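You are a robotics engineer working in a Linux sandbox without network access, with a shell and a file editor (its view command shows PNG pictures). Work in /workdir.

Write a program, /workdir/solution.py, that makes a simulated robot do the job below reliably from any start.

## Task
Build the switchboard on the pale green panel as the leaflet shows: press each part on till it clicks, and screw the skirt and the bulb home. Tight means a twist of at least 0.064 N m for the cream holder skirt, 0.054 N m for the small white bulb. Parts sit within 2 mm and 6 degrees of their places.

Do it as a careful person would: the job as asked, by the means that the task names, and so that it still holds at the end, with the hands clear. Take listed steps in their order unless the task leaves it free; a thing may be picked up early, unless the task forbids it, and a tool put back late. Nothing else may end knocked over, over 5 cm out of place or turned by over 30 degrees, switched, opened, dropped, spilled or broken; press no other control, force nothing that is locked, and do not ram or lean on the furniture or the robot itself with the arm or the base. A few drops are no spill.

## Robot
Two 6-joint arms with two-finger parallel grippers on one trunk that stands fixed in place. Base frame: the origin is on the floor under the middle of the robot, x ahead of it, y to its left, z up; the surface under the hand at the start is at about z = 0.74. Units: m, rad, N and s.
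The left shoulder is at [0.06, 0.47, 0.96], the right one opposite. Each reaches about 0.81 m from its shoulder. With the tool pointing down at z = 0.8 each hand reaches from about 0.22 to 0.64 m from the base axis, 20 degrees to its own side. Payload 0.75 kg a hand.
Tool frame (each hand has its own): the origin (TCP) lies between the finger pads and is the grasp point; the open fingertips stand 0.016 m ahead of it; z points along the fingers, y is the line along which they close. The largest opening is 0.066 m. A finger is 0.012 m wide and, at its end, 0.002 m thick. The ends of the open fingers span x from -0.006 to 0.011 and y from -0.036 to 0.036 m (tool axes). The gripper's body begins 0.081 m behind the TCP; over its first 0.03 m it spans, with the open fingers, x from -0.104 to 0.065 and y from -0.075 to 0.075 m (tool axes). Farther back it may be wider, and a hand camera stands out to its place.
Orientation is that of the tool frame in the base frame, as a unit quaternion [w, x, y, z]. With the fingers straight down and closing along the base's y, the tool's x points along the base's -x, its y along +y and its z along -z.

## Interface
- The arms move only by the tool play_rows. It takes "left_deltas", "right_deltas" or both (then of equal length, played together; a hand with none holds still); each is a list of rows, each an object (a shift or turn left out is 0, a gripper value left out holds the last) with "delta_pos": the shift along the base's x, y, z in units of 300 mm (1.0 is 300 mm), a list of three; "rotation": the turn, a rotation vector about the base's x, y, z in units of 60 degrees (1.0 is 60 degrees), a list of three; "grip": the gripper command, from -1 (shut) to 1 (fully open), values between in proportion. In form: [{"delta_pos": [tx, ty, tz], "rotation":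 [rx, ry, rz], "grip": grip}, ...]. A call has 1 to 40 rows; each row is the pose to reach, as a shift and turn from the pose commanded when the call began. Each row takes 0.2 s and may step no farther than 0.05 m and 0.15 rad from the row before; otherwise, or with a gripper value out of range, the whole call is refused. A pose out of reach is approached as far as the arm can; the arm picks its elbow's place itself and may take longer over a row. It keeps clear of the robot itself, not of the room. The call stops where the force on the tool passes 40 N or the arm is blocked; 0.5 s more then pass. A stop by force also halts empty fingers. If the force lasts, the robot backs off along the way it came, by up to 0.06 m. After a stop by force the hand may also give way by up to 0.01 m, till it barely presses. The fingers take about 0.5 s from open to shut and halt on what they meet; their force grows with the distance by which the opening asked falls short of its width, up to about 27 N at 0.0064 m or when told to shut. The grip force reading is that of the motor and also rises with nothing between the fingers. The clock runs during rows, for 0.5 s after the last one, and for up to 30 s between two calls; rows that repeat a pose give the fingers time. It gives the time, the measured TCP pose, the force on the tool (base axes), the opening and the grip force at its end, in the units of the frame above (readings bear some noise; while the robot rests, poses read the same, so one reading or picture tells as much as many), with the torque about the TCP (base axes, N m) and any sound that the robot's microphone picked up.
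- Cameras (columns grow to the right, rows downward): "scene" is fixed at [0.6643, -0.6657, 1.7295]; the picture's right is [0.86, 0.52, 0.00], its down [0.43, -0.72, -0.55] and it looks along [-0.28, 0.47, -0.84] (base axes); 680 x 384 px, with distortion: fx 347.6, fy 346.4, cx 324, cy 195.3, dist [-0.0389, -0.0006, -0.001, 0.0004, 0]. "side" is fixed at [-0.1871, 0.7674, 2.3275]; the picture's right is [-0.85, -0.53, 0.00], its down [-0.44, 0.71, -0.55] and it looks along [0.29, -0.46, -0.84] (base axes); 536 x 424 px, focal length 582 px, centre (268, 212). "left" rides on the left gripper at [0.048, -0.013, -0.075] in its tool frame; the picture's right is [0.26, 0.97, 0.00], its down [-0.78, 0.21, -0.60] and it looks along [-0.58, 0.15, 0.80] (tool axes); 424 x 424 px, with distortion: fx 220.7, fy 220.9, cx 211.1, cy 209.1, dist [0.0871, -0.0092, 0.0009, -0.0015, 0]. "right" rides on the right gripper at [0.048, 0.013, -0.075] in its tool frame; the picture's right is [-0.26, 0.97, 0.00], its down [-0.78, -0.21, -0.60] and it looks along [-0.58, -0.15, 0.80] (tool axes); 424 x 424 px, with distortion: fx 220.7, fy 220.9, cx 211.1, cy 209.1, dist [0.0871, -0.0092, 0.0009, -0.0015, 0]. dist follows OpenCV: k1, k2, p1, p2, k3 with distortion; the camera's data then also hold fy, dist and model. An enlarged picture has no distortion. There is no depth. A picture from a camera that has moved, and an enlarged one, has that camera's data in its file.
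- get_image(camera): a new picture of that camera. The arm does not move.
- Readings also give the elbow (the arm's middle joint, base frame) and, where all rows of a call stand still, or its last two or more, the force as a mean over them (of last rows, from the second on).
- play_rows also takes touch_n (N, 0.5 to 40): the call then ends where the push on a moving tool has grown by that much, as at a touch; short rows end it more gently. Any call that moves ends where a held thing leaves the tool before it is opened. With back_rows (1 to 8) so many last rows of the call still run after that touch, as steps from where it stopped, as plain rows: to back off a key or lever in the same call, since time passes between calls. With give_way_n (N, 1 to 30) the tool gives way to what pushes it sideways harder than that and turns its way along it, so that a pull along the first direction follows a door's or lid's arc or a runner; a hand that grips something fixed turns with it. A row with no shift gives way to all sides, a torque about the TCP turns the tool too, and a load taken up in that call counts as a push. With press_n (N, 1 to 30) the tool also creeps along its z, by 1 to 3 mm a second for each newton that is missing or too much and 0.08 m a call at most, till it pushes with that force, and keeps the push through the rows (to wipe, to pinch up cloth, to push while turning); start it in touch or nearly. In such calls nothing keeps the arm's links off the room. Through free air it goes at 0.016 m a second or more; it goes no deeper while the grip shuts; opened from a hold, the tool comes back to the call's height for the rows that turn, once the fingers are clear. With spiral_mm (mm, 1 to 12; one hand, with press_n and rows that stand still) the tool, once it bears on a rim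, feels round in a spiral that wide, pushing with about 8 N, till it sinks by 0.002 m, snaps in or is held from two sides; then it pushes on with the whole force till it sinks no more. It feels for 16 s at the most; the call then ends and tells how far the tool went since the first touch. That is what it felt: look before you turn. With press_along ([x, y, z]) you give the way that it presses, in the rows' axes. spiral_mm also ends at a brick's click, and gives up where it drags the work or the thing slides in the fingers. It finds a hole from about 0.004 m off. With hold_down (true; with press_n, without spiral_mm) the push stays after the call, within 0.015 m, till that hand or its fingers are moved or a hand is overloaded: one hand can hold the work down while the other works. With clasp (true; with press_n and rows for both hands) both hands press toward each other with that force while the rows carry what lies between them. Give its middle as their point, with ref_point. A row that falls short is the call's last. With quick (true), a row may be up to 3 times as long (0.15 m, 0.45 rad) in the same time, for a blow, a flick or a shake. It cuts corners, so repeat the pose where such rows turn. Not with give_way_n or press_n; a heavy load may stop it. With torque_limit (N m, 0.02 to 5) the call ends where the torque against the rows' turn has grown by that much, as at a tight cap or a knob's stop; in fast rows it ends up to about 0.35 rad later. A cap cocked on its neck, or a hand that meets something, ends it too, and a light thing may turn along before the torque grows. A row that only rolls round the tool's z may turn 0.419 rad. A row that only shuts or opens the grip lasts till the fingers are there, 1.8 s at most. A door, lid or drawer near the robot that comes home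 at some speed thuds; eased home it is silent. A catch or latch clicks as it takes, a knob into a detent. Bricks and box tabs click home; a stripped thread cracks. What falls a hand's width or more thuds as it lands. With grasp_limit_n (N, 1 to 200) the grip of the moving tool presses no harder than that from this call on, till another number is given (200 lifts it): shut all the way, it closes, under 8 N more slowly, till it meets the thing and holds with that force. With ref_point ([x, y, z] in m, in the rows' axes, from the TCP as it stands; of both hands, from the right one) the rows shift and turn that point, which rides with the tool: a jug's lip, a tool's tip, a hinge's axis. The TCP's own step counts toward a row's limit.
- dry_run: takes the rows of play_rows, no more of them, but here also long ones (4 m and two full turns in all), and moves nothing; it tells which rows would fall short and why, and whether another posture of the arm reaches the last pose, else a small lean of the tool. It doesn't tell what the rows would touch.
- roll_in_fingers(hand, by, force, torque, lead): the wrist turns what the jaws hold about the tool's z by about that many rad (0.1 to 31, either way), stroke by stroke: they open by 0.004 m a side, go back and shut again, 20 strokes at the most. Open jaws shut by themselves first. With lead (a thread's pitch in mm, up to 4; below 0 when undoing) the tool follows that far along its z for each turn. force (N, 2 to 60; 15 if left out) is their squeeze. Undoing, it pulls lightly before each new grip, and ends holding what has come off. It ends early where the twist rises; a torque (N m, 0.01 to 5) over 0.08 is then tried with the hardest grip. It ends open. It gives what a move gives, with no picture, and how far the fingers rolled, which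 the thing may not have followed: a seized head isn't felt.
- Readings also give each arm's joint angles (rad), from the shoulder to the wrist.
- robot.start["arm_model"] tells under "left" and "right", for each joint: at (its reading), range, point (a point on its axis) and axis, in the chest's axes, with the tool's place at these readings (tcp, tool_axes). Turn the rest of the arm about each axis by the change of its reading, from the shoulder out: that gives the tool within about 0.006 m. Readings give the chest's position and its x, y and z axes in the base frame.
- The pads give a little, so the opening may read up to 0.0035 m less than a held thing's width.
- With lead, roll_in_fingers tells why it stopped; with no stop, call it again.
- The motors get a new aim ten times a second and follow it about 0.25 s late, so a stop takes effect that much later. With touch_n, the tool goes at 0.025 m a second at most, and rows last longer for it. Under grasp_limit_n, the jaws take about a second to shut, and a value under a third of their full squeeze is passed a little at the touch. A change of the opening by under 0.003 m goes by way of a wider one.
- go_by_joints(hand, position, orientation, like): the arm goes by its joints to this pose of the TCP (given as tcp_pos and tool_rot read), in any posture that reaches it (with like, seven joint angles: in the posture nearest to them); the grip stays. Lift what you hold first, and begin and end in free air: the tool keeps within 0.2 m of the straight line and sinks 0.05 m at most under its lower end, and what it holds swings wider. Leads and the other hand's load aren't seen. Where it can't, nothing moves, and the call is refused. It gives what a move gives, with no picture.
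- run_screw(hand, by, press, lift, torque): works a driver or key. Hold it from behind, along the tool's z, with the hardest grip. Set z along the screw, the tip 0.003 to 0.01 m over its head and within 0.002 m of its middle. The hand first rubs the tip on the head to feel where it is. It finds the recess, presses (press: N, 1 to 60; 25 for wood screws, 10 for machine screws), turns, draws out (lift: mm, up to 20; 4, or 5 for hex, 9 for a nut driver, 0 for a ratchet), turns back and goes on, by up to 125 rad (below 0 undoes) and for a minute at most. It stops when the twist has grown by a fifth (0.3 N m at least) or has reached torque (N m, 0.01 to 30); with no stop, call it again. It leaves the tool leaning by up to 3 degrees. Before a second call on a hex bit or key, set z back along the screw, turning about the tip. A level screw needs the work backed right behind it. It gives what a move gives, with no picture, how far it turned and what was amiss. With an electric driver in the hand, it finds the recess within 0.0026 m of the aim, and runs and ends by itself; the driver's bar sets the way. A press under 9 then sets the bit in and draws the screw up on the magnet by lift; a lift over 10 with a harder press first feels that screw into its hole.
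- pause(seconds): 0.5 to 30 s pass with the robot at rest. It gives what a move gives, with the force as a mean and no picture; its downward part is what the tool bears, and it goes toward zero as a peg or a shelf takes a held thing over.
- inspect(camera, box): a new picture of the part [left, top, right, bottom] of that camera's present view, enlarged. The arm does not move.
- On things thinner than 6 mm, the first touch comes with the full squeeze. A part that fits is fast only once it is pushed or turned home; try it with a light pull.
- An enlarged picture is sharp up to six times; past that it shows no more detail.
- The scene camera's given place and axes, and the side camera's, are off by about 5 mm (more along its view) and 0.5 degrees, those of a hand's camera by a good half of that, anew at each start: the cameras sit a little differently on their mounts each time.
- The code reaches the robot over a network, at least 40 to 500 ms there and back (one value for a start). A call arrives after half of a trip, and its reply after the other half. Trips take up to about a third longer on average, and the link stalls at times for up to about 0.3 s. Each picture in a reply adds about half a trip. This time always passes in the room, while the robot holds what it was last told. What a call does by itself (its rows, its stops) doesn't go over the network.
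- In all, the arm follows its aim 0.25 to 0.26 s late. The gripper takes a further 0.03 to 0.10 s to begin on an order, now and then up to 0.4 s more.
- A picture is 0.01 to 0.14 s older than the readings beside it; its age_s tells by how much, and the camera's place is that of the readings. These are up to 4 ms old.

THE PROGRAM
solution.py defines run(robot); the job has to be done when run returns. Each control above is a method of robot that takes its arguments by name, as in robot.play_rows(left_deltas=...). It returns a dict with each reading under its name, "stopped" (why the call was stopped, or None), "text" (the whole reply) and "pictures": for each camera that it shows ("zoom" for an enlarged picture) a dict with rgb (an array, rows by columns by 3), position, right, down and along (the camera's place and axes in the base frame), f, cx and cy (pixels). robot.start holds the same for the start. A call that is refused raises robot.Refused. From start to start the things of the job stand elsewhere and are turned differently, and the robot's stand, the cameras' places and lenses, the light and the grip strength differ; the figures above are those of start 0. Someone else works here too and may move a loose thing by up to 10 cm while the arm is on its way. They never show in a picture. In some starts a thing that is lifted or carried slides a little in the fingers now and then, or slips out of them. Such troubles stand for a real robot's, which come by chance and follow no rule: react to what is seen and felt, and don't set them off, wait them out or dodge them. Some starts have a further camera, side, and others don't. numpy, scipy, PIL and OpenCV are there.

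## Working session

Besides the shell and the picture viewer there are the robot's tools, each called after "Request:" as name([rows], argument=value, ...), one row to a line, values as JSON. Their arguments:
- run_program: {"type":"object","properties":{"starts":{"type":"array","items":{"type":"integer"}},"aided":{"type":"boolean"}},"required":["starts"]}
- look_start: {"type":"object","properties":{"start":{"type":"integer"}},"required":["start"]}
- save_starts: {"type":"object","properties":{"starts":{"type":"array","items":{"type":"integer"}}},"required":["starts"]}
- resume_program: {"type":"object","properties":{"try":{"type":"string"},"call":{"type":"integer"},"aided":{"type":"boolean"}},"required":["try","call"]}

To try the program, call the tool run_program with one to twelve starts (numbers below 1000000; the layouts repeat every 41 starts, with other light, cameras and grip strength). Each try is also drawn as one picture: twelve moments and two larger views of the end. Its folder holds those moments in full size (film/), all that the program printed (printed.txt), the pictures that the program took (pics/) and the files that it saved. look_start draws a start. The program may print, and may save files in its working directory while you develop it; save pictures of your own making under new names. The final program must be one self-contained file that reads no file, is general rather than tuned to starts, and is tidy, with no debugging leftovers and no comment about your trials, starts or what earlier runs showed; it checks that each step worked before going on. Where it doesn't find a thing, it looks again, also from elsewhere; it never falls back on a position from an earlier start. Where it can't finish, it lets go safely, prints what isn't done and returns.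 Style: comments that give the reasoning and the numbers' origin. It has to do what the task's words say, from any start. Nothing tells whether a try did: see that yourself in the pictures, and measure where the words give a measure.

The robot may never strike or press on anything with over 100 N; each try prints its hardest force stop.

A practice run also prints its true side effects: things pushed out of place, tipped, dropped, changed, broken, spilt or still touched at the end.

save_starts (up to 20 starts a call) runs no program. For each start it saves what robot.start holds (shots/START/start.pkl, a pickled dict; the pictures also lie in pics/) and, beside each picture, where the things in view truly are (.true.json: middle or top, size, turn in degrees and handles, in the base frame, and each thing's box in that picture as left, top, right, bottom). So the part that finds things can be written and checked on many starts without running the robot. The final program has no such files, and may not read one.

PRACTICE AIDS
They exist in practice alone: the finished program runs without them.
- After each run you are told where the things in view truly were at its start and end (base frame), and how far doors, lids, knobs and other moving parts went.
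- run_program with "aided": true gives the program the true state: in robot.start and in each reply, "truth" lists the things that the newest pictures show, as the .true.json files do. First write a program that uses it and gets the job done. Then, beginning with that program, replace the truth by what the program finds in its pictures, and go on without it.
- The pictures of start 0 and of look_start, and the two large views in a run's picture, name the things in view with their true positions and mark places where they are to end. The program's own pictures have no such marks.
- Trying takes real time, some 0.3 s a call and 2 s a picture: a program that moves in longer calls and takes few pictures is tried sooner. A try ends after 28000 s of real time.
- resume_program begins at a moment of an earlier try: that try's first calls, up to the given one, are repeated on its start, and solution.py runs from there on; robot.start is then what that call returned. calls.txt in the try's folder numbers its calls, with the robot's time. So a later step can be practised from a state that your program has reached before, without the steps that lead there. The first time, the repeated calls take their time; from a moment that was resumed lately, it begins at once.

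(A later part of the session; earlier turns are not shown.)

```bash
cd /workdir; cat src/g_plan.py src/h_work.py
```

```text
# ---------------------------------------------------------------------------------------------
# Planning grasps
# ---------------------------------------------------------------------------------------------

# The middle of the patch on which the fingertips bear (tool frame).
PINCH = np.array([2.5, 0, 11]) * MM
# How much wider than the part the fingers stand to take it, and to let it go in its seat.
TAKING_GAP, LEAVING_GAP = 11 * MM, 5 * MM
# What setting a part down and taking it again costs, in the units of rate_poses.
REGRASP = 6.0


class Grasps:
    """Ways to hold a kind of part: tool poses in its frame, with their widths and costs.

    The part's own symmetry gives the rest of them, such as those with the hand turned round.
    """

    def __init__(self, kind):
        rows = [(pose, width, cost + 3 * rank) for rank, band in enumerate(kind.bands)
                for pose, width, cost in self.on_band(kind, *band)]
        self.poses, self.widths, self.costs = map(np.array, zip(*rows))
        keep = self.widths + TAKING_GAP <= FULL_OPENING
        for width in np.unique(self.widths):
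            which = self.widths == width
            own = clearance(self.poses[which], hand_at(width + 4 * MM), kind.solids(np.eye(4)))
            keep[which] &= own > 0.8 * MM
        self.poses, self.widths, self.costs = self.poses[keep], self.widths[keep], self.costs[keep]

    @staticmethod
    def on_band(kind, half_x, half_y, low, high):
        heights = np.linspace(low + 4.5 * MM, high - 2 * MM, 3 if high - low > 10 * MM else 2)
        faces = [(0, half_y, half_x), (np.pi / 2, half_x, half_y)][:2 if len(kind.turns) == 2 else 1]
        for (azimuth, half, length), lean, z in itertools.product(faces, np.arange(-180, 180, 7.5), heights):
            rotation = spin(2, azimuth) @ spin(1, lean * DEG) @ DOWNWARD
            for aside in (0,) if kind.shape.rounded else (0, -0.45 * length, 0.45 * length):
                point = spin(2, azimuth) @ [aside, 0, z]
                # A deep grip across the narrow side, over the middle, is the steadiest.
                cost = (z - heights[0]) / (12 * MM) + 2.5 * (aside != 0) + 0.8 * (half > length)
                yield frame(rotation, point - rotation @ PINCH), 2 * half, cost


def way_out(tools):
    """The direction nearest to straight up along which open fingers leave what is between them."""
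    closing = tools[..., :3, 1]
    return unit(UP - closing * closing[..., 2:])


def rate_poses(arm, tools, openings, solids):
    """What working at each of the tool poses costs; infinite where the arm or hand can't be."""
    costs = np.full(len(tools), np.inf)
    # Beyond 60 degrees of lean the hand meets the table, and so it does rolled by 40 degrees.
    ids = np.flatnonzero((tools[:, 2, 2] < -0.47) & (np.abs(tools[:, 2, 1]) < 0.64))
    q = arm.joints_for(tools[ids])
    room = np.minimum(arm.room(q), arm.room(arm.joints_for(shifted(tools[ids], 0.03 * UP))) + 0.02)
    fits = (room > 0.02) & (np.abs(q[:, 3]) < 1.9)
    ids, q, room = ids[fits], q[fits], room[fits]
    # Near a straight elbow or wrist the arm is less exact and reads more friction.
    costs[ids] = (3 * (1 + tools[ids, 2, 2]) + 12 * tools[ids, 2, 1] ** 2 + 0.4 * q[:, 3] ** 2
                  + 8 * np.maximum(0.15 - room, 0) + 6 * np.maximum(0.55 - q[:, 4], 0)
                  + 4 * np.maximum(1.0 - q[:, 2], 0))
    body = clearance(tools[ids], HAND_BODY, solids, 16 * MM)
    costs[ids] += np.where(body > 4 * MM, 3 * (1 - body / (16 * MM)) ** 2, np.inf)
    ids = ids[np.isfinite(costs[ids])]
    for opening in np.unique(openings[ids]):
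        which = ids[openings[ids] == opening]
        tips = clearance(tools[which], fingers_at(opening), solids, 5 * MM)
        costs[which] += np.where(tips > 0.8 * MM, 4 * (1 - tips / (5 * MM)) ** 2, np.inf)
    return costs


def rate_places(arm, kind, places, grasps, openings, solids):
    """For each place of a part and each grasp: the least cost, and which of its turns has it."""
    costs = []
    for some in np.array_split(places, len(places) // 16 + 1):
        tools = (some[:, None] @ kind.turns)[:, :, None] @ grasps
        spread = np.broadcast_to(openings, tools.shape[:3]).ravel()
        costs.append(rate_poses(arm, tools.reshape(-1, 4, 4), spread, solids).reshape(tools.shape[:3]))
    costs = np.concatenate(costs)
    return costs.min(1), costs.argmin(1)


def levelled(thing):
    """A round part's pose, turned about its own axis so that its x is level."""
    if not thing.kind.shape.rounded:
        return thing.pose
    return thing.pose @ frame(spin(2, np.arctan2(-thing.pose[2, 0], thing.pose[2, 1])))


def rough_grasps(thing):
    """Tool poses over the middle of a thing that the planned grasps can't get at.

    They close on any two opposite sides, and up to 36 degrees askew: the fingers turn the thing
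    to face them. Also gives the widths, the openings and the costs.
    """
    pose, shape, rows = levelled(thing), thing.kind.shape, []
    middle = carry(pose, shape.spots.mean(0)[None])[0]
    for way, width in zip(pose[:3, :3].T, shape.high - shape.low):
        if shape.rounded and abs(way @ pose[:3, 2]) < 0.5:
            width = 2 * next(x for x, _, low, high in thing.kind.blocks if high > shape.spots[:, 2].mean())
        if abs(way[2]) > 0.6:
            continue
        for skew, side, lean, rise in itertools.product(np.arange(-36, 37, 12) * DEG, (1, -1),
                                                        np.arange(-50, 51, 2.5) * DEG, (0, 3 * MM)):
            closing = unit(side * way)
            across = unit(np.cross(closing, -UP))
            rotation = spin(2, skew) @ np.c_[across, closing, np.cross(across, closing)] @ spin(1, lean)
            # A finger is 12 mm wide, so askew it needs more room.
            opening = (width + 12 * MM * abs(np.sin(skew))) / np.cos(skew) + TAKING_GAP
            rows.append((frame(rotation, middle + rise * UP - rotation @ PINCH), width,
                         min(opening, FULL_OPENING), 6 * abs(skew) + rise / (3 * MM)))
    return map(np.array, zip(*rows))


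def squared(grasp, shape):
    """The grasp once the fingers have turned the part to face them."""
    closing, pinch = grasp[:3, 1], carry(grasp, PINCH[None])[0]
    sides = np.array([unit(closing * [1, 1, 0]), UP]) if shape.rounded else np.eye(3)
    side = sides[np.abs(sides @ closing).argmax()]
    side = side * np.sign(side @ closing)
    rotation = turn(unit(np.cross(closing, side)) * angle_between(closing, side)) @ grasp[:3, :3]
    return frame(rotation, pinch - rotation @ PINCH)


def free_spots(arms, room, thing, rng):
    """Bare, flat places (x, y) to set the thing down on: some for both arms, some for each."""
    radius = thing.kind.shape.radius
    # This range of the panel's frame keeps off the table's edge and off the cables.
    local = rng.uniform((-0.162 + radius, -0.52, 0), (0.2, 0.33, 0), (1500, 3))
    spots = carry(room.panel, local)
    spots[:, 2] = room.floor(spots)
    rim = room.floor(spots[:, None] + (radius + 4 * MM) * spin(2, np.arange(8) * np.pi / 4)[:, 0])
    solids = [s for name, s in room.fixtures().items() if name not in ("table", "board")]
    solids += [s for t in room.things if t is not thing for s in t.kind.solids(t.pose)]
    free = np.min([solid.distance(spots + 6 * MM * UP) for solid in solids], 0) - radius
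    good = (np.ptp(rim, axis=1) < 1 * MM) & (free > 10 * MM) & (spots[:, 2] < room.panel[2, 3] - 5 * MM)
    spots, crowding = spots[good, :2], np.maximum(45 * MM - free[good], 0)
    # At 0.43 m from its shoulder a hand can lean to all sides.
    astray = np.abs([np.linalg.norm(spots - arm.shoulder[:2], axis=1) - 0.43 for arm in arms])
    chosen, taken = [], np.zeros(len(spots))
    for awkward in [astray.max(0)] * 4 + list(astray) * 2:
        chosen.append(spots[(awkward + 3 * crowding + taken).argmin()])
        taken += np.linalg.norm(spots - chosen[-1], axis=1) < 60 * MM
    return np.array(chosen)


class Planner:
    """The cheapest way of one thing to its seat, if need be by way of places on the table.

    Setting it down and taking it again hands it to the other arm, turns it, or, with the hand
    leaning first one way and then the other, stands it up.
    """

    def __init__(self, arms, room, thing, seat, rng):
        self.arms, self.room, self.thing, self.rng = arms, room, thing, rng
        self.kind, self.grasps = thing.kind, Grasps(thing.kind)
        self.solids = {arm: room.solids(arm, thing) for arm in arms}
        self.places, self.to_go = seat[None][:0], np.zeros(0)
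        # For each arm and grasp, what the rest of the way costs once the thing is held so.
        self.holding = {arm: self.rate_seat(arm, seat, self.grasps.poses, self.grasps.widths)[0]
                        + self.grasps.costs / 2 for arm in arms}

    def rate(self, arm, places, grasps, openings):
        return rate_places(arm, self.kind, places, grasps, openings, self.solids[arm])

    def rate_seat(self, arm, seat, grasps, widths):
        """At the seat a leaning hand costs extra: it is softer there, and presses less straight."""
        costs, turns = self.rate(arm, seat[None], grasps, widths + LEAVING_GAP)
        q = arm.joints_for(seat @ self.kind.turns[turns[0]] @ grasps)
        return costs[0] + 4 * (1 + grasps[:, 2, 2]) + 12 * (np.sin(q[:, 3]) * np.sin(q[:, 4])) ** 2, turns[0]

    def add_places(self):
        """Lay out the places on the table, and the cost from each of them to the seat."""
        kind, grasps, up = self.kind, self.grasps, self.thing.pose[2, 2]
        rotations = list(spin(2, np.arange(0, 360 / len(kind.turns), 15) * DEG))
        for rest in kind.rests[1:2] * int(up < 0.8) + kind.rests[-1:] * int(up < -0.9):
            rotations += list(spin(2, np.arange(0, 360, 30) * DEG) @ rest)
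        spots = free_spots(self.arms, self.room, self.thing, self.rng)
        self.places = resting(kind.shape, np.tile(rotations, (len(spots), 1, 1)),
                              np.repeat(spots, len(rotations), 0), self.room)
        there = np.hstack([self.rate(arm, self.places, grasps.poses, grasps.widths + TAKING_GAP)[0]
                           + grasps.costs / 2 for arm in self.arms])
        holding = np.hstack([self.holding[arm] for arm in self.arms])
        for _ in range(5):
            self.to_go = REGRASP + (there + holding).min(1)
            holding = np.minimum(holding, (there + self.to_go[:, None]).min(0))
        self.holding = dict(zip(self.arms, np.split(holding, len(self.arms))))

    def taking(self):
        """The arm, the thing's pose to count from, the grasp, its width and the opening for it."""
        grasps, pose, choices = self.grasps, levelled(self.thing), []
        for arm in self.arms:
            costs, turns = self.rate(arm, pose[None], grasps.poses, grasps.widths + TAKING_GAP)
            costs = costs[0] + grasps.costs / 2 + self.holding[arm]
            k = costs.argmin()
            choices.append((costs[k], arm, pose @ self.kind.turns[turns[0, k]], grasps.poses[k],
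                            grasps.widths[k], grasps.widths[k] + TAKING_GAP))
        cheapest = min(choice[0] for choice in choices)
        if cheapest > REGRASP + 4 and not len(self.places):
            self.add_places()
            return self.taking()
        if cheapest > 3 * REGRASP and np.isfinite(self.to_go.min()):
            tools, widths, openings, extra = rough_grasps(self.thing)
            for arm in self.arms:
                costs = (rate_poses(arm, tools, openings, self.room.solids(arm)) + extra
                         + self.to_go.min() + REGRASP * (1 + (pose[2, 2] < 0.8) + (pose[2, 2] < -0.5)))
                k = costs.argmin()
                choices.append((costs[k], arm, pose, inverse(pose) @ tools[k], widths[k], openings[k]))
        cost, *choice = min(choices, key=lambda choice: choice[0])
        if not np.isfinite(cost):
            raise Trouble(f"no grasp takes the {self.thing.name} to its seat")
        log('  plan', choice[0].name, 'total %.1f' % cost, 'ROUGH %.1f' % cheapest if cost < cheapest else '', 'pinch', carry(choice[2], PINCH[None])[0] * 1e3, 'lean %.0f in part %.0f' % (angle_between((choice[1] @ choice[2])[:3, 2], -UP) / DEG, angle_between(choice[2][:3, 2], -UP) / DEG), 'w %.0f' % (choice[3] * 1e3))  #DEV
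        return choice

    def placing(self, hold, seat, seat_too):
        """Where the thing goes next as it is really held, and whether that is its seat."""
        arm, grasp, width = hold.arm, hold.grasp, hold.width
        cost, turned = self.rate_seat(arm, seat, grasp[None], np.array([width]))
        direct = cost[0] if seat_too else np.inf
        if direct > REGRASP + 2 and not len(self.places):
            self.add_places()
        if len(self.places):
            costs, turns = self.rate(arm, self.places, grasp[None], np.array([width + TAKING_GAP]))
            k = (costs[:, 0] + np.minimum(self.to_go, 99)).argmin()
            log('  place: direct %.1f via %.1f + %.1f' % (direct, costs[k, 0], self.to_go[k]), self.places[k, :3, 3], 'up %.1f' % self.places[k, 2, 2])  #DEV
            if costs[k, 0] + min(self.to_go[k], 99) < direct:
                return self.places[k] @ self.kind.turns[turns[k, 0]], False
        if not np.isfinite(direct):
            raise Trouble(f"no place for the {self.thing.name} as it is held")
        return seat @ self.kind.turns[turned[0]], True


def find_way(arm, goal, points, solids):
    """Joint angles, a row apart, that take the points (tool frame) clear of the solids to the goal.

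    The lowest way wins, so that a part that slips has not far to fall. If none leaves 15 mm,
    or as much as its two ends do, the widest is taken.
    """
    start, best = arm.q, (-np.inf, None)
    ends = clearance(arm.pose_at(np.array([start, goal])), points, solids).min()
    need = min(15 * MM, ends - 0.15 * abs(ends) - 0.5 * MM)
    heights = (0, 0.025, 0.05, 0.09, 0.14, 0.22)
    for first, last, fold in sorted(itertools.product(heights, heights, (0, 0.35, 0.7)),
                                    key=lambda way: way[0] + way[1] + 0.3 * way[2]):
        corners = np.array([start, arm.raised(start, first), arm.raised(goal, last), goal])
        # Folding the elbow draws the hand in, away from the leaflet.
        middle = corners[1:3].mean(0) + fold * np.array([0, -0.6, 1, 0, -0.4, 0])
        corners = np.insert(corners, 2, np.clip(middle, JOINT_LOW, JOINT_HIGH) if fold else middle, 0)
        fine = np.vstack([np.linspace(a, b, int(np.abs(b - a).max() / 0.035) + 2)
                          for a, b in zip(corners, corners[1:])])
        least = clearance(arm.pose_at(fine[::4]), points, solids, 0.02).min()
        if least > best[0]:
            least = clearance(arm.pose_at(fine), points, solids, 0.02).min()
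            best = max(best, (least, corners), key=lambda entry: entry[0])
        if best[0] >= need:
            break
    least, corners = best
    if least < min(need, 3 * MM):
        raise Trouble("no free way for the hand")
    return [q for a, b in zip(corners, corners[1:]) if (a != b).any() for q in arm.joint_line(a, b)] or [goal]
# ---------------------------------------------------------------------------------------------
# Getting about and looking
# ---------------------------------------------------------------------------------------------

# The leaflet's steps. Each has its part and seat, and in mm: how high the part sits above the
# panel, over what depth it slides in, and how far above home its catch or thread begins to bear.
Step = collections.namedtuple("Step", "part seat height depth bearing")
STEPS = [Step(part, seat, *np.array(lengths) * MM) for part, seat, *lengths in (
    ("breaker", "breaker", 0, 4, 2.5), ("white base", "white base", 0, 4, 2.5),
    ("brown base", "brown base", 0, 4, 2.5), ("white carrier", "white base", 8, 11, 9),
    ("brown carrier", "brown base", 8, 11, 9), ("switch", "switch 1", 0, 4, 2.5),
    ("switch", "switch 2", 0, 4, 2.5), ("switch", "switch 3", 0, 4, 2.5),
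    ("bush", "bush 1", 0, 4, 2.5), ("bush", "bush 2", 0, 4, 2.5),
    ("regulator", "regulator", 0, 4, 2.5), ("lamp body", "lamp body", 0, 4, 2.5),
    ("knob", "regulator", 24, 10, 5.5), ("lens", "lamp body", 17, 8, 4),
    ("holder", "holder", 0, 4, 2.5), ("outlet base", "outlet base", 0, 4, 2.5),
    ("skirt", "holder", 16, 22, 5.5), ("cover", "outlet base", 13, 7, 4.5),
    ("bulb", "holder", 19, 19, 10.5))]


def square(middle, half_x, half_y):
    return middle + np.array([(a * half_x, b * half_y, 0) for a in (-1, 1) for b in (-1, 1)])


class Eyes:
    """Moves the hands through free air and keeps the picture of the room up to date."""

    def __init__(self, robot):
        self.robot, self.arms = robot, [Arm(robot, name) for name in ("right", "left")]
        self.kinds, self.rng = part_kinds(), np.random.default_rng(0)
        self.wanted = [step.part for step in STEPS]
        self.active, self.doubts = None, []
        # The panel stands about here; this only tells the first look where to go.
        self.room = Room(frame(position=(0.41, 0.08, PANEL_Z)))

    # ----- getting about

    def parked(self, arm):
        return arm.joints_for(frame(spin(2, 0.3 * arm.side) @ DOWNWARD, (0.3, 0.55 * arm.side, 1.0)))

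    def travel(self, arm, goal, opening=None, hold=None, rest=1):
        """Take the arm, and what it holds, to joint angles, with the other arm parked."""
        if self.active not in (arm, None):
            self.travel(self.active, self.parked(self.active), rest=0)
        self.active = arm
        if not arm.aim_known:
            # Rows count from the robot's aim, so any doubt about it would spoil all later moves.
            with contextlib.suppress(self.robot.Refused):
                arm.jump(arm.aim)
        points = hand_at(max(arm.width, opening or 0))
        if hold:
            points = np.vstack([points, hold.spots[::2]])
        solids = self.room.solids(arm, hold and hold.thing)
        arm.follow(find_way(arm, goal, points, solids), rest, opening)

    def nearest_arm(self, point):
        """The arm whose shoulder is nearer, with 8 cm allowed for the one that is at work."""
        return min(self.arms, key=lambda arm: np.linalg.norm(arm.shoulder - point) - 0.08 * (arm is self.active))

    def view_of(self, arm, target, half, distances, sight=-UP):
        """Look at a square round the target, as nearly along the line of sight as the room allows."""
        q, tools, sights = aimed_poses(arm, target, distances, self.rng, 4000, 70 * DEG)
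        order = np.argsort(angle_between(sights, sight) + 0.12 * np.abs(q - arm.q).sum(1))[:200]
        order = order[clearance(tools[order], hand_at(FULL_OPENING), self.room.solids(arm)) > 25 * MM]
        if not len(order):
            return None
        self.travel(arm, q[order[0]], FULL_OPENING)
        return arm.look(target + half * np.r_[np.eye(3), -np.eye(3)], 1.0)

    # ----- calibrating

    def find_panel(self):
        for y in (0, -0.12, 0.12, -0.06, 0.06, -0.2, 0.2):
            target = np.array([0.44, y, PANEL_Z])
            view = self.view_of(self.nearest_arm(target), target, 0.19, (0.3, 0.36))
            match = view and match_dots(view)
            if match:
                return frame(position=(view.on_level(match[1], PANEL_Z) - DOTS[match[0]]).mean(0))
        raise Trouble("the panel is not to be seen")

    def sight_panel(self, arm, count=12):
        """Look at the panel's dots from postures that differ as much as they can."""
        middle = carry(self.room.panel, DOTS).mean(0)
        q, tools, _ = aimed_poses(arm, middle, (0.21, 0.36), self.rng, 6000)
        # The arm is not calibrated yet and may be 3 cm from where it is thought to be.
        q = q[clearance(tools, HAND_BODY, self.room.solids(arm), 0.04) > 0.035]
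        q = q[clearance(arm.pose_at(q), fingers_at(FULL_OPENING), self.room.solids(arm), 0.04) > 0.035]
        chosen = [0]
        while len(chosen) < count:
            apart = np.linalg.norm((q[:, None] - q[chosen]) * [3, 3, 2, 1.5, 1.5, 0.5], axis=2)
            chosen.append(apart.min(1).argmax())
        for posture in sorted(q[chosen], key=lambda posture: posture[5] * -np.sign(arm.q[5])):
            self.travel(arm, posture, rest=2)
            view = arm.look(square(middle, 0.085, 0.125), 1.0)
            match = match_dots(view)
            if match:
                yield (arm, view, *match)

    def calibrate(self):
        for arm in self.arms:
            arm.jump(self.parked(arm))
        self.room = Room(self.find_panel())
        sightings = []
        for arm in sorted(self.arms, key=lambda arm: arm is not self.active):
            own = list(self.sight_panel(arm))
            if len(own) < 8:
                own += self.sight_panel(arm)
            if len(own) < 6:
                raise Trouble(f"the {arm.name} hand sees too little of the panel")
            sightings += own
        panel, misfit = calibrate(sightings)
        log('cal', len(sightings), panel[:3, 3], turn_vector(panel[:3, :3]) / DEG, misfit * 1e3)  #DEV
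        if misfit > 1.5 * MM:
            raise Trouble("the arms could not be calibrated")
        self.room = Room(panel)

    # ----- finding parts

    def update(self, views, near=None, within=np.inf):
        """Replace the loose things near a point by those that the views show there."""
        room = self.room
        room.things = [t for t in room.things
                       if t.seated or near is not None and np.linalg.norm((t.middle - near)[:2]) > within]
        kinds = {name: self.kinds[name] for name in dict.fromkeys(self.wanted)}
        found = find_things(views, room, kinds, self.rng, near, within + 25 * MM)
        room.things += found
        show_found(self, views, found)  #DEV
        return found

    def survey(self):
        """Look over the whole table, row by row, on a lattice that differs each time."""
        lattice = [(x, y, 0) for k, y in enumerate(np.arange(-0.58, 0.4, 0.16))
                   for x in (-0.09, 0.07, 0.23)[::(-1) ** k]]
        targets = carry(self.room.panel, lattice + self.rng.uniform(-0.02, 0.02, 3) * [1, 1, 0])
        targets[:, 2], views = BOARD_Z, []
        for arm in sorted(self.arms, key=lambda arm: arm is not self.active):
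            own = targets[targets[:, 1] * arm.side > 0][::-arm.side]
            views += [self.view_of(arm, target, 0.13, (0.28, 0.33)) for target in own]
        views = [view for view in views if view]
        leaflet = find_leaflet(views, self.room.panel)
        if leaflet is not None:
            self.room.leaflet, self.room.leaflet_doubt = leaflet, np.zeros(3)
        self.update(views)
        self.room.unseen = []

    def look_round(self, point, half, distances, within):
        """Look at a place from above and from aside, and take over what lies there."""
        arm = self.nearest_arm(point)
        aslant = spin(2, self.rng.choice([-1, 1]) * 60 * DEG) @ unit((point - arm.shoulder) * [1, 1, 0])
        views = [self.view_of(arm, point, half, distances, sight) for sight in (-UP, 0.7 * aslant - UP)]
        views = [view for view in views if view]
        return self.update(views, point, within) if views else []

    def search_near(self, point):
        """A part that is moved, or that falls, stays within about 12 cm of where it was."""
        self.look_round(np.r_[point[:2], BOARD_Z], 0.16, (0.27, 0.33), 0.14)

    def examine(self, thing):
        """Look closely at a thing that has been seen from afar; search near by if it has gone."""
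        radius = thing.kind.shape.radius
        found = self.look_round(thing.middle, radius + 25 * MM, (0.14, 0.2), 12 * MM + radius / 2)
        for other in found:
            other.examined = np.linalg.norm(other.middle - thing.middle) < 25 * MM
        self.room.things = [t for t in self.room.things if not (t.examined and t.quality < 0.33)]
        if not any(other.examined for other in found) and thing.quality > 0.3:
            self.search_near(thing.middle)

    def locate(self, name, seat):
        """A loose part of this name, freshly examined."""
        family = next(colours for _, colours in FAMILIES if self.kinds[name].colour in colours)
        for thing in self.room.loose():
            thing.examined = False
        for _ in range(3):
            for _ in range(8):
                loose = self.room.loose()
                named = [t for t in loose if t.name == name]
                if any(t.examined for t in named):
                    return next(t for t in named if t.examined)
                # Failing the name, it may have been taken for another part of its colour.
                named = named or [t for t in loose if t.kind.colour in family and not t.examined and (
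                    t.quality < 0.45 or [u.name for u in loose].count(t.name) > self.wanted.count(t.name))]
                if not named:
                    break
                self.examine(min(named, key=lambda t: np.linalg.norm(t.middle - seat[:3, 3]) - t.quality))
            self.survey()
        raise Trouble(f"the {name} is not to be found")
```

```bash
cd /workdir; cat src/i_sight.py src/j_hands.py
```

```text
# ---------------------------------------------------------------------------------------------
# Seeing from close by
# ---------------------------------------------------------------------------------------------

class Hold:
    """A thing in a hand. `grasp` is the tool's pose in the thing's frame."""

    def __init__(self, arm, thing, grasp, width):
        self.arm, self.thing, self.grasp, self.width = arm, thing, grasp, width
        self.share, self.failures = 0.0, 0

    @property
    def pose(self):
        return self.arm.pose @ inverse(self.grasp)

    @property
    def spots(self):
        """Points on the thing, in the tool frame."""
        return carry(inverse(self.grasp), self.thing.kind.shape.spots)

    @property
    def foot(self):
        """The middle of the thing's bottom, in the tool frame."""
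        return inverse(self.grasp)[:3, 3]

    def height(self, seat):
        return (self.pose - seat)[2, 3]

    @property
    def firm(self):
        # The pads give, so the opening reads up to 3.5 mm under the part's width.
        return self.arm.grip < 0 and self.width - 5 * MM < self.arm.width < self.width + 2.5 * MM


def rim(kind, at):
    """A seat's rim, which leaves its part 0.2 mm of play, and the dot in its middle."""
    half = kind.blocks[0, :1 if kind.shape.rounded else 2] / MM
    return [sweep(["green", (*half + 2.4, 0), (*half + 2.4, 4.2), (*half + 2.2, 4.2), (*half + 0.2, 2),
                   (*half + 0.2, 0)], at), plate("black", *at, 0, 4)]


def best_fit(shape, starts, view, doubt, screens, blurs):
    """The best of the fits from several starting poses, of which the first is the expected one."""
    view.doubt, fits = 0.05 * MM, []
    for start in starts:
        pose, share = fit(shape, start, [view], doubt, [screens], blurs, starts[0])
        fits.append((shifted(pose, view.shift), share))
    return max(fits, key=lambda entry: entry[1])


def around(pose, reach):
    """The pose, and four more that are shifted from it along the diagonals."""
    return shifted(pose, np.r_[[[0, 0, 0]], square(0, reach, reach)])


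class Sight(Eyes):
    """Measures parts and seats with the camera of the hand that works on them."""

    def see_lying(self, arm, thing, pose):
        """The pose of a thing under the hand, as this hand's camera has it from here."""
        shape = thing.kind.shape
        view = arm.look(carry(pose, shape.corners), 1.2 + 15 * MM / shape.radius)
        seen, share = best_fit(shape, around(pose, 3 * MM), view, lying_doubt(4, 1.5, 1.5, 4),
                               np.vstack([view.screens, self.room.screens()]), (2.5, 2, 1.5, 1, 0.7, 0.5, 0.35))
        show('lying', view, [(shape, seen)], 'share %.2f' % share, (seen - pose)[:3, 3] * 1e3)  #DEV
        if share < 0.3:
            raise Trouble(f"the {thing.name} is not where it was")
        return seen

    def see_held(self, hold, view=None):
        """Bring the grasp up to date from the hand's camera."""
        shape = hold.thing.kind.shape
        view = view or hold.arm.look(carry(hold.pose, shape.corners), 1.2 + 8 * MM / shape.radius)

        def search(moves, slide, swivel):
            # Between the fingers a part slides along their faces and swivels about their line.
            axes = np.kron(np.eye(2), view.tool[:3, :3])
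            spread = np.r_[np.array([slide, 1, slide]) * MM, np.array([2, swivel, 2]) * DEG]
            moves = np.array(list(moves), float)
            starts = (view.tool @ frame(spin(1, moves[:, 3] * DEG), PINCH + moves[:, :3] * MM)
                      @ frame(position=-PINCH) @ inverse(hold.grasp))
            return best_fit(shape, starts, view, axes @ np.diag(spread ** 2) @ axes.T, view.screens,
                            (2, 1.5, 1, 0.7, 0.5, 0.35, 0.25))

        seen, share = search([(0, 0, 0, 0), (0, 2, 0, 0), (0, -2, 0, 0), (3, 0, 0, 0), (-3, 0, 0, 0),
                              (0, 0, 3, 0), (0, 0, -3, 0)], 2.5, 6)
        if share < max(0.45, 0.8 * hold.share):
            far = search(itertools.product((0, -4, 4, -8, 8), (0,), (0, -4, 4, 8), (0, -14, 14, -28, 28)), 7, 20)
            log('    wide %.2f -> %.2f' % (share, far[1]))  #DEV
            if far[1] > share + 0.08:
                seen, share = far
        show('held', view, [(shape, seen)], 'share %.2f w %.1f' % (share, hold.arm.width * 1e3), change(inverse(hold.grasp), inverse(view.tool) @ seen, shape))  #DEV
        if share < 0.3:
            raise Trouble(f"the {hold.thing.name} is not in the fingers as it should be")
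        hold.grasp, hold.share = inverse(seen) @ view.tool, share

    def panel_shape(self, point, reach, without=None):
        """The rims, dots and seated parts round a point, in the panel's frame."""
        to_panel, sweeps = inverse(self.room.panel), []
        local = carry(to_panel, point[None])[0]
        for name, seat, height, *_ in STEPS:
            if height == 0 and np.linalg.norm(np.array(SEATS[seat]) * MM - local[:2]) < reach:
                sweeps += rim(self.kinds[name], SEATS[seat])
        for thing in self.room.things:
            place = (to_panel @ thing.pose)[:3, 3]
            if thing.seated and thing is not without and np.linalg.norm((place - local)[:2]) < reach:
                sweeps += [(faces + place, *rest) for faces, *rest in thing.kind.shape.sweeps]
        return Shape(*sweeps)

    def see_panel(self, view, point, thing, pose):
        """The motion from where the panel is thought to be to where this view has it.

        The thing at the given pose hides some of it.
        """
        panel, shape = self.room.panel, self.panel_shape(point, 85 * MM, thing)
        screens = np.vstack([view.screens, carry_faces(pose, thing.kind.shape.faces)])
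        seen, share = best_fit(shape, around(panel, 1.8 * MM), view, lying_doubt(3, 1.5, 0.7, 1), screens,
                               (2, 1.4, 1, 0.7, 0.5, 0.35))
        motion = seen @ inverse(panel)
        show('panel', view, [(shape, seen)], 'share %.2f' % share, (carry(motion, point[None])[0] - point) * 1e3, turn_vector(motion[:3, :3]) / DEG, screens=screens)  #DEV
        if share < 0.3:
            raise Trouble("the seat is not to be made out")
        return motion

    def see_both(self, hold, seat):
        """The grasp and the seat from one picture, so that the arm's own errors drop out."""
        shape, point = hold.thing.kind.shape, seat[:3, 3]
        rims = square(point, *[shape.radius + 15 * MM] * 2)
        view = hold.arm.look(np.vstack([carry(hold.pose, shape.corners), rims]), 1.1)
        self.see_held(hold, view)
        return self.see_panel(view, point, hold.thing, view.tool @ inverse(hold.grasp)) @ seat

    def see_seated(self, arm, thing, seat):
        """The seat as this hand has it from here, and the thing's pose counted from that."""
        shape, point = thing.kind.shape, seat[:3, 3]
        rims = square(np.r_[point[:2], PANEL_Z], *[shape.radius + 15 * MM] * 2)
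        view = arm.look(np.vstack([carry(thing.pose, shape.corners), rims]), 1.1)
        motion = self.see_panel(view, point, thing, thing.pose)
        starts = shifted(motion @ thing.pose, np.array([0, -3, 3, 6])[:, None] * MM * UP)
        screens = np.vstack([view.screens, carry_faces(motion, self.room.screens(thing))])
        seen, share = best_fit(shape, starts, view, lying_doubt(0.7, 4, 3, 2), screens, (2, 1.4, 1, 0.7, 0.5, 0.35))
        show('seated', view, [(shape, seen)], 'share %.2f' % share, (inverse(motion @ seat) @ seen)[:3, 3] * 1e3, turn_vector((inverse(motion @ seat) @ seen)[:3, :3]) / DEG, screens=screens)  #DEV
        if share < 0.25:
            raise Missing(f"the {thing.name} is not to be seen in its seat")
        return motion @ seat, inverse(motion @ seat) @ seen

    def find_panel_again(self):
        """Measure the whole panel anew, in case the board has been pushed."""
        panel, middle = self.room.panel, carry(self.room.panel, DOTS).mean(0)
        view = self.view_of(self.nearest_arm(middle), middle, 0.14, (0.26, 0.32))
        if view:
            shape = self.panel_shape(middle, 0.3)
            starts = np.r_[around(panel, 4 * MM), around(panel, 9 * MM)[1:]]
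            seen, share = best_fit(shape, starts, view, lying_doubt(10, 0.5, 0.1, 3), view.screens,
                                   (4, 3, 2, 1.4, 1, 0.7, 0.5))
            show('again', view, [(shape, seen)], 'share %.2f' % share, (seen - panel)[:3, 3] * 1e3)  #DEV
            if share > 0.35:
                self.room.move_panel(seen @ inverse(panel), middle)
# ---------------------------------------------------------------------------------------------
# Handling the parts
# ---------------------------------------------------------------------------------------------

# Grip forces in N: one that closes slowly on a seated part, and the value that lifts the limit.
GENTLE, HARDEST = 7, 200
# A close-fitting cap that clicks while it is gripped is jerked into line, and that levers the
# part beneath it out of its catch. So these are let go once they are on, and then pressed.
CAPS = ("knob", "lens", "cover")


class Hands(Sight):
    """Takes parts, sets them down and presses them on."""

    hold = None
    # How many catches should be holding by now.
    due = 0

    @property
    def loose_catches(self):
        return self.due - sum(arm.snaps - arm.pops for arm in self.arms)

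    def hover_over(self, arm, tool, way, least, points, solids):
        """The lowest pose along a way from the tool's that leaves room to arrive from aside."""
        poses = shifted(tool, (least + np.array([0, 12, 25, 40, 55, 70]) * MM)[:, None] * way)
        room = clearance(poses, points, solids, 12 * MM) - (arm.room(arm.joints_for(poses)) < 0)
        return poses[room.argmax()]

    def come_over(self, arm, tool, opening):
        hover = self.hover_over(arm, tool, way_out(tool), 30 * MM, hand_at(opening), self.room.solids(arm))
        self.travel(arm, arm.joints_for(hover), opening)

    def come_down(self, arm, tool):
        arm.move(shifted(tool, 18 * MM * way_out(tool)), 0.008)
        arm.move(shifted(tool, 3 * MM * way_out(tool)), 0.006)
        left = arm.settle(tool, PINCH, 1 * MM)
        log('  at', (arm.pose - tool)[:3, 3] * 1e3, arm.force)  #DEV
        if left > 4 * MM:
            raise Trouble("the fingers have met something")

    def let_go(self, arm):
        """Open the fingers as wide as the neighbours allow, and rise clear."""
        if arm.grip == -1:
            solids = self.room.solids(arm, self.hold and self.hold.thing)
            openings = np.minimum(arm.width + np.array([13, 11, 9, 7]) * MM, FULL_OPENING)
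            room = [clearance(arm.pose, fingers_at(opening), solids, 2 * MM)[0] for opening in openings]
            arm.open_to(openings[np.argmax(np.round(room, 4))], grasp_limit_n=HARDEST)
        self.hold = None
        arm.move(self.hover_over(arm, arm.pose, way_out(arm.pose), 30 * MM, hand_at(arm.width),
                                 self.room.solids(arm)), 0.008)

    def take(self, thing, arm, pose, grasp, width, opening):
        self.come_over(arm, pose @ grasp, opening)
        thing.pose = self.see_lying(arm, thing, pose)
        self.come_down(arm, thing.pose @ grasp)
        arm.open_to(0)
        self.hold = hold = Hold(arm, thing, squared(inverse(thing.pose) @ arm.pose, thing.kind.shape), width)
        if hold.firm:
            arm.move(shifted(arm.pose, 25 * MM * UP), 0.01)
        if not hold.firm:
            raise Trouble(f"the {thing.name} is not in the fingers")
        self.see_held(hold)

    def bring(self, hold, goal, height):
        """Carry the thing to at least this height over its goal."""
        arm = hold.arm
        hover = self.hover_over(arm, goal @ hold.grasp, UP, height, np.vstack([hand_at(arm.width), hold.spots]),
                                self.room.solids(arm, hold.thing))
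        self.travel(arm, arm.joints_for(hover), hold=hold)
        if not hold.firm:
            raise Trouble(f"the {hold.thing.name} has left the fingers")

    def check_grasp(self, hold, goal, planned):
        """A part that has slid on the way may need the hand where it can't be."""
        distance, angle = gap(hold.grasp, planned)
        if distance > 2.5 * MM or angle > 4 * DEG:
            cost = rate_poses(hold.arm, (goal @ hold.grasp)[None], np.array([hold.width + LEAVING_GAP]),
                              self.room.solids(hold.arm, hold.thing))
            if not np.isfinite(cost[0]):
                raise Trouble(f"the {hold.thing.name} has slid in the fingers")

    def set_down(self, hold, place):
        arm, planned = hold.arm, hold.grasp
        self.bring(hold, place, 20 * MM)
        # A part that can't be made out in the fingers is put down as it was last seen.
        if hold.failures < 4:
            self.see_held(hold)
            self.check_grasp(hold, place, planned)
        tool = place @ hold.grasp
        arm.move(shifted(tool, 6 * MM * UP), 0.008)
        # Aiming 1.5 mm too low makes sure of the touch, at a force of 2 to 3 N.
        arm.move(shifted(tool, -1.5 * MM * UP), 0.003, free=False)
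        log('  down', (arm.pose - tool)[:3, 3] * 1e3, arm.force)  #DEV
        hold.thing.pose = place
        self.let_go(arm)

    def line_up(self, hold, seat, depth):
        """Bring the thing to 3 mm above the seat's mouth; gives the seat as it is seen there."""
        arm, planned = hold.arm, hold.grasp
        self.bring(hold, seat, depth + 18 * MM)
        seen = self.see_both(hold, seat)
        for height in (9 * MM, 6 * MM, 6 * MM):
            self.check_grasp(hold, seat, planned)
            before = seen @ hold.grasp
            arm.move(shifted(before, (depth + height) * UP), 0.006)
            state(arm, hold.grasp, seen, 'near')  #DEV
            seen = self.see_both(hold, seat)
            if gap(before, seen @ hold.grasp)[0] < 1.5 * MM:
                break
        # Half of what was seen is put down to the arm's errors, half to the board having slid.
        self.room.move_panel(seen @ inverse(seat), seat[:3, 3], 0.5)
        if hold.failures:
            # The same pictures would lead to the same miss, so a further try goes a little aside.
            seen = shifted(seen, spin(2, self.rng.uniform(0, 2 * np.pi)) @ [0.8 * MM, 0, 0])
        for height in (5.5 * MM, 3 * MM):
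            if hold.height(seen) > depth + height + 1 * MM:
                arm.steer(shifted(seen @ hold.grasp, (depth + height) * UP), hold.foot)
                state(arm, hold.grasp, seen, 'step')  #DEV
        arm.settle(shifted(seen @ hold.grasp, (depth + 3 * MM) * UP), hold.foot)
        state(arm, hold.grasp, seen, 'mouth')  #DEV
        return seen

    def slide_in(self, hold, seat, height):
        """Lower the thing to a height over its seat; tells whether it got there."""
        arm, snaps, misses = hold.arm, hold.arm.snaps, 0
        while hold.height(seat) > height and arm.snaps == snaps:
            if misses > 2:
                return hold.height(seat) < height + 1 * MM
            # Each millimetre that the aim lies below a thing that hangs presses with 1.5 N.
            before = hold.height(seat)
            down = max(before - 3 * MM, height - 1.2 * MM) - misses * 2 * MM
            arm.steer(shifted(seat @ hold.grasp, down * UP), hold.foot, free=False)
            state(arm, hold.grasp, seat, 'in%d' % misses)  #DEV
            misses += hold.height(seat) > before - 0.7 * MM
        return True

    def press(self, arm, most=24):
        """Push straight down, harder and harder up to `most` newtons, till something clicks."""
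        # The servos are springs, so an aim beyond the present readings presses with a known force.
        give = arm.jacobian(arm.q)[:3].T @ -UP / STIFFNESS
        lag, start, snaps = arm.lag_after(np.array([0, 1, 0, 0, 0, 0])), arm.pose, arm.snaps
        for force in range(4, most + 1, 4):
            sunk = -arm.astray(start, PINCH)[2]
            # No catch, with the play of the joints, takes more than 16 mm; a part that tips jams.
            if self.loose_catches <= 0 or arm.snaps > snaps or sunk > 16 * MM or gap(start, arm.pose)[1] > 5 * DEG:
                break
            # The aim follows the hand down but not aside, which keeps the part upright.
            if arm.play([arm.joints_for(shifted(start, -sunk * UP)) - arm.offsets - lag + force * give]):
                break
            log('     F%d' % force, arm.astray(start, PINCH) * 1e3, turn_vector(arm.pose[:3, :3] @ start[:3, :3].T) / DEG, arm.force)  #DEV
        arm.relax()

    def press_on(self, hold, seat, step):
        """Slide the part into its seat and, unless it is a cap, press till it clicks."""
        arm, thing, seat = hold.arm, hold.thing, self.line_up(hold, seat, step.depth)
        snaps = arm.snaps
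        try:
            is_in = self.slide_in(hold, seat, step.bearing)
            if thing.name in CAPS or arm.snaps > snaps:
                arm.relax()
            else:
                # A few newtons take a part down the rim's chamfer, if that is what it hangs on.
                self.press(arm, 24 if is_in else 12)
            state(arm, hold.grasp, seat, 'relaxed')  #DEV
            # A part that is in but has not clicked lines itself up once it is let go.
            thing.seated = is_in or hold.height(seat) < step.bearing
        finally:
            # Once it has clicked it must not be lifted again: the panel would come with it.
            thing.clicked = arm.snaps > snaps
            thing.seated |= thing.clicked
        if not thing.seated:
            raise Trouble(f"the {thing.name} does not go into its seat")

    def push_home(self, thing, most):
        """Press on the top of a part in its seat with the fingertips, all but shut."""
        leans, azimuths = np.mgrid[-52.5:53:7.5, 0:360:15].reshape(2, -1) * DEG
        rotations = spin(2, azimuths) @ spin(1, leans) @ DOWNWARD
        # The tips' end runs from x = -2 to 7 mm; under a leaning hand its lower corner bears.
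        tips = ([2.5, 0, 16] - np.sign(leans)[:, None] * [4.5, 0, 0]) * MM
        touches = frame(rotations, thing.kind.blocks[:, 3].max() * UP - (rotations @ tips[..., None])[..., 0])
        choices = []
        for arm in self.arms:
            tools = thing.pose @ touches
            costs = rate_poses(arm, tools, np.full(len(tools), 1 * MM), self.room.solids(arm, thing))
            costs += 0.7 * np.abs(arm.joints_for(tools) - arm.q).sum(1) + 3 * (arm is not self.active)
            choices.append((costs.min(), arm, costs.argmin()))
        cost, arm, k = min(choices, key=lambda choice: choice[0])
        if not np.isfinite(cost):
            return self.press_again(thing, most)
        # Shut fingers would hide a small part from the camera.
        self.come_over(arm, thing.pose @ touches[k], 35 * MM)
        seat, astray = self.see_seated(arm, thing, thing.pose)
        tool, snaps = shifted(seat @ touches[k], max(astray[2, 3], 0) * UP), arm.snaps
        arm.open_to(1 * MM)
        arm.move(shifted(tool, 9 * MM * UP), 0.008)
        arm.settle(shifted(tool, 4 * MM * UP), tips[k])
        arm.steer(shifted(tool, -0.5 * MM * UP), tips[k], free=False)
        log('    tips', arm.astray(tool, tips[k]) * 1e3, arm.force)  #DEV
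        if arm.snaps == snaps:
            self.press(arm, most)
        thing.clicked |= arm.snaps > snaps
        self.let_go(arm)

    def press_again(self, thing, most):
        """Take hold of a part in its seat, gently so as not to jolt it, and press it home.

        A part that has never clicked and won't now stays in the fingers, to be lifted out.
        """
        grasps, choices = Grasps(thing.kind), []
        # With a low grip the fingertips would come to bear on the rim, not on the part.
        grasps.costs += 3 * (carry(thing.pose @ grasps.poses, PINCH[None])[:, 0, 2] < PANEL_Z + 11 * MM)
        openings = grasps.widths + LEAVING_GAP + 2 * MM
        for arm in self.arms:
            costs, turns = rate_places(arm, thing.kind, thing.pose[None], grasps.poses, openings,
                                       self.room.solids(arm, thing))
            k = (costs[0] + grasps.costs).argmin()
            choices.append((costs[0, k] + grasps.costs[k] + (arm is not self.active), arm, k,
                            thing.kind.turns[turns[0, k]] @ grasps.poses[k]))
        cost, arm, k, grasp = min(choices, key=lambda choice: choice[0])
        if not np.isfinite(cost):
            log('  no grasp on', thing.name)  #DEV
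            return
        self.come_over(arm, thing.pose @ grasp, openings[k])
        seat, astray = self.see_seated(arm, thing, thing.pose)
        self.come_down(arm, shifted(seat @ grasp, max(astray[2, 3], 0) * UP))
        snaps = arm.snaps
        arm.open_to(0, grasp_limit_n=GENTLE)
        arm.open_to(0, grasp_limit_n=HARDEST)
        self.hold = Hold(arm, thing, grasp, grasps.widths[k])
        if not self.hold.firm:
            raise Missing(f"the fingers miss the {thing.name} in its seat")
        self.press(arm, most)
        thing.clicked |= arm.snaps > snaps
        if not thing.clicked:
            thing.seated = False
            raise Trouble(f"the {thing.name} does not click")
        self.let_go(arm)
```

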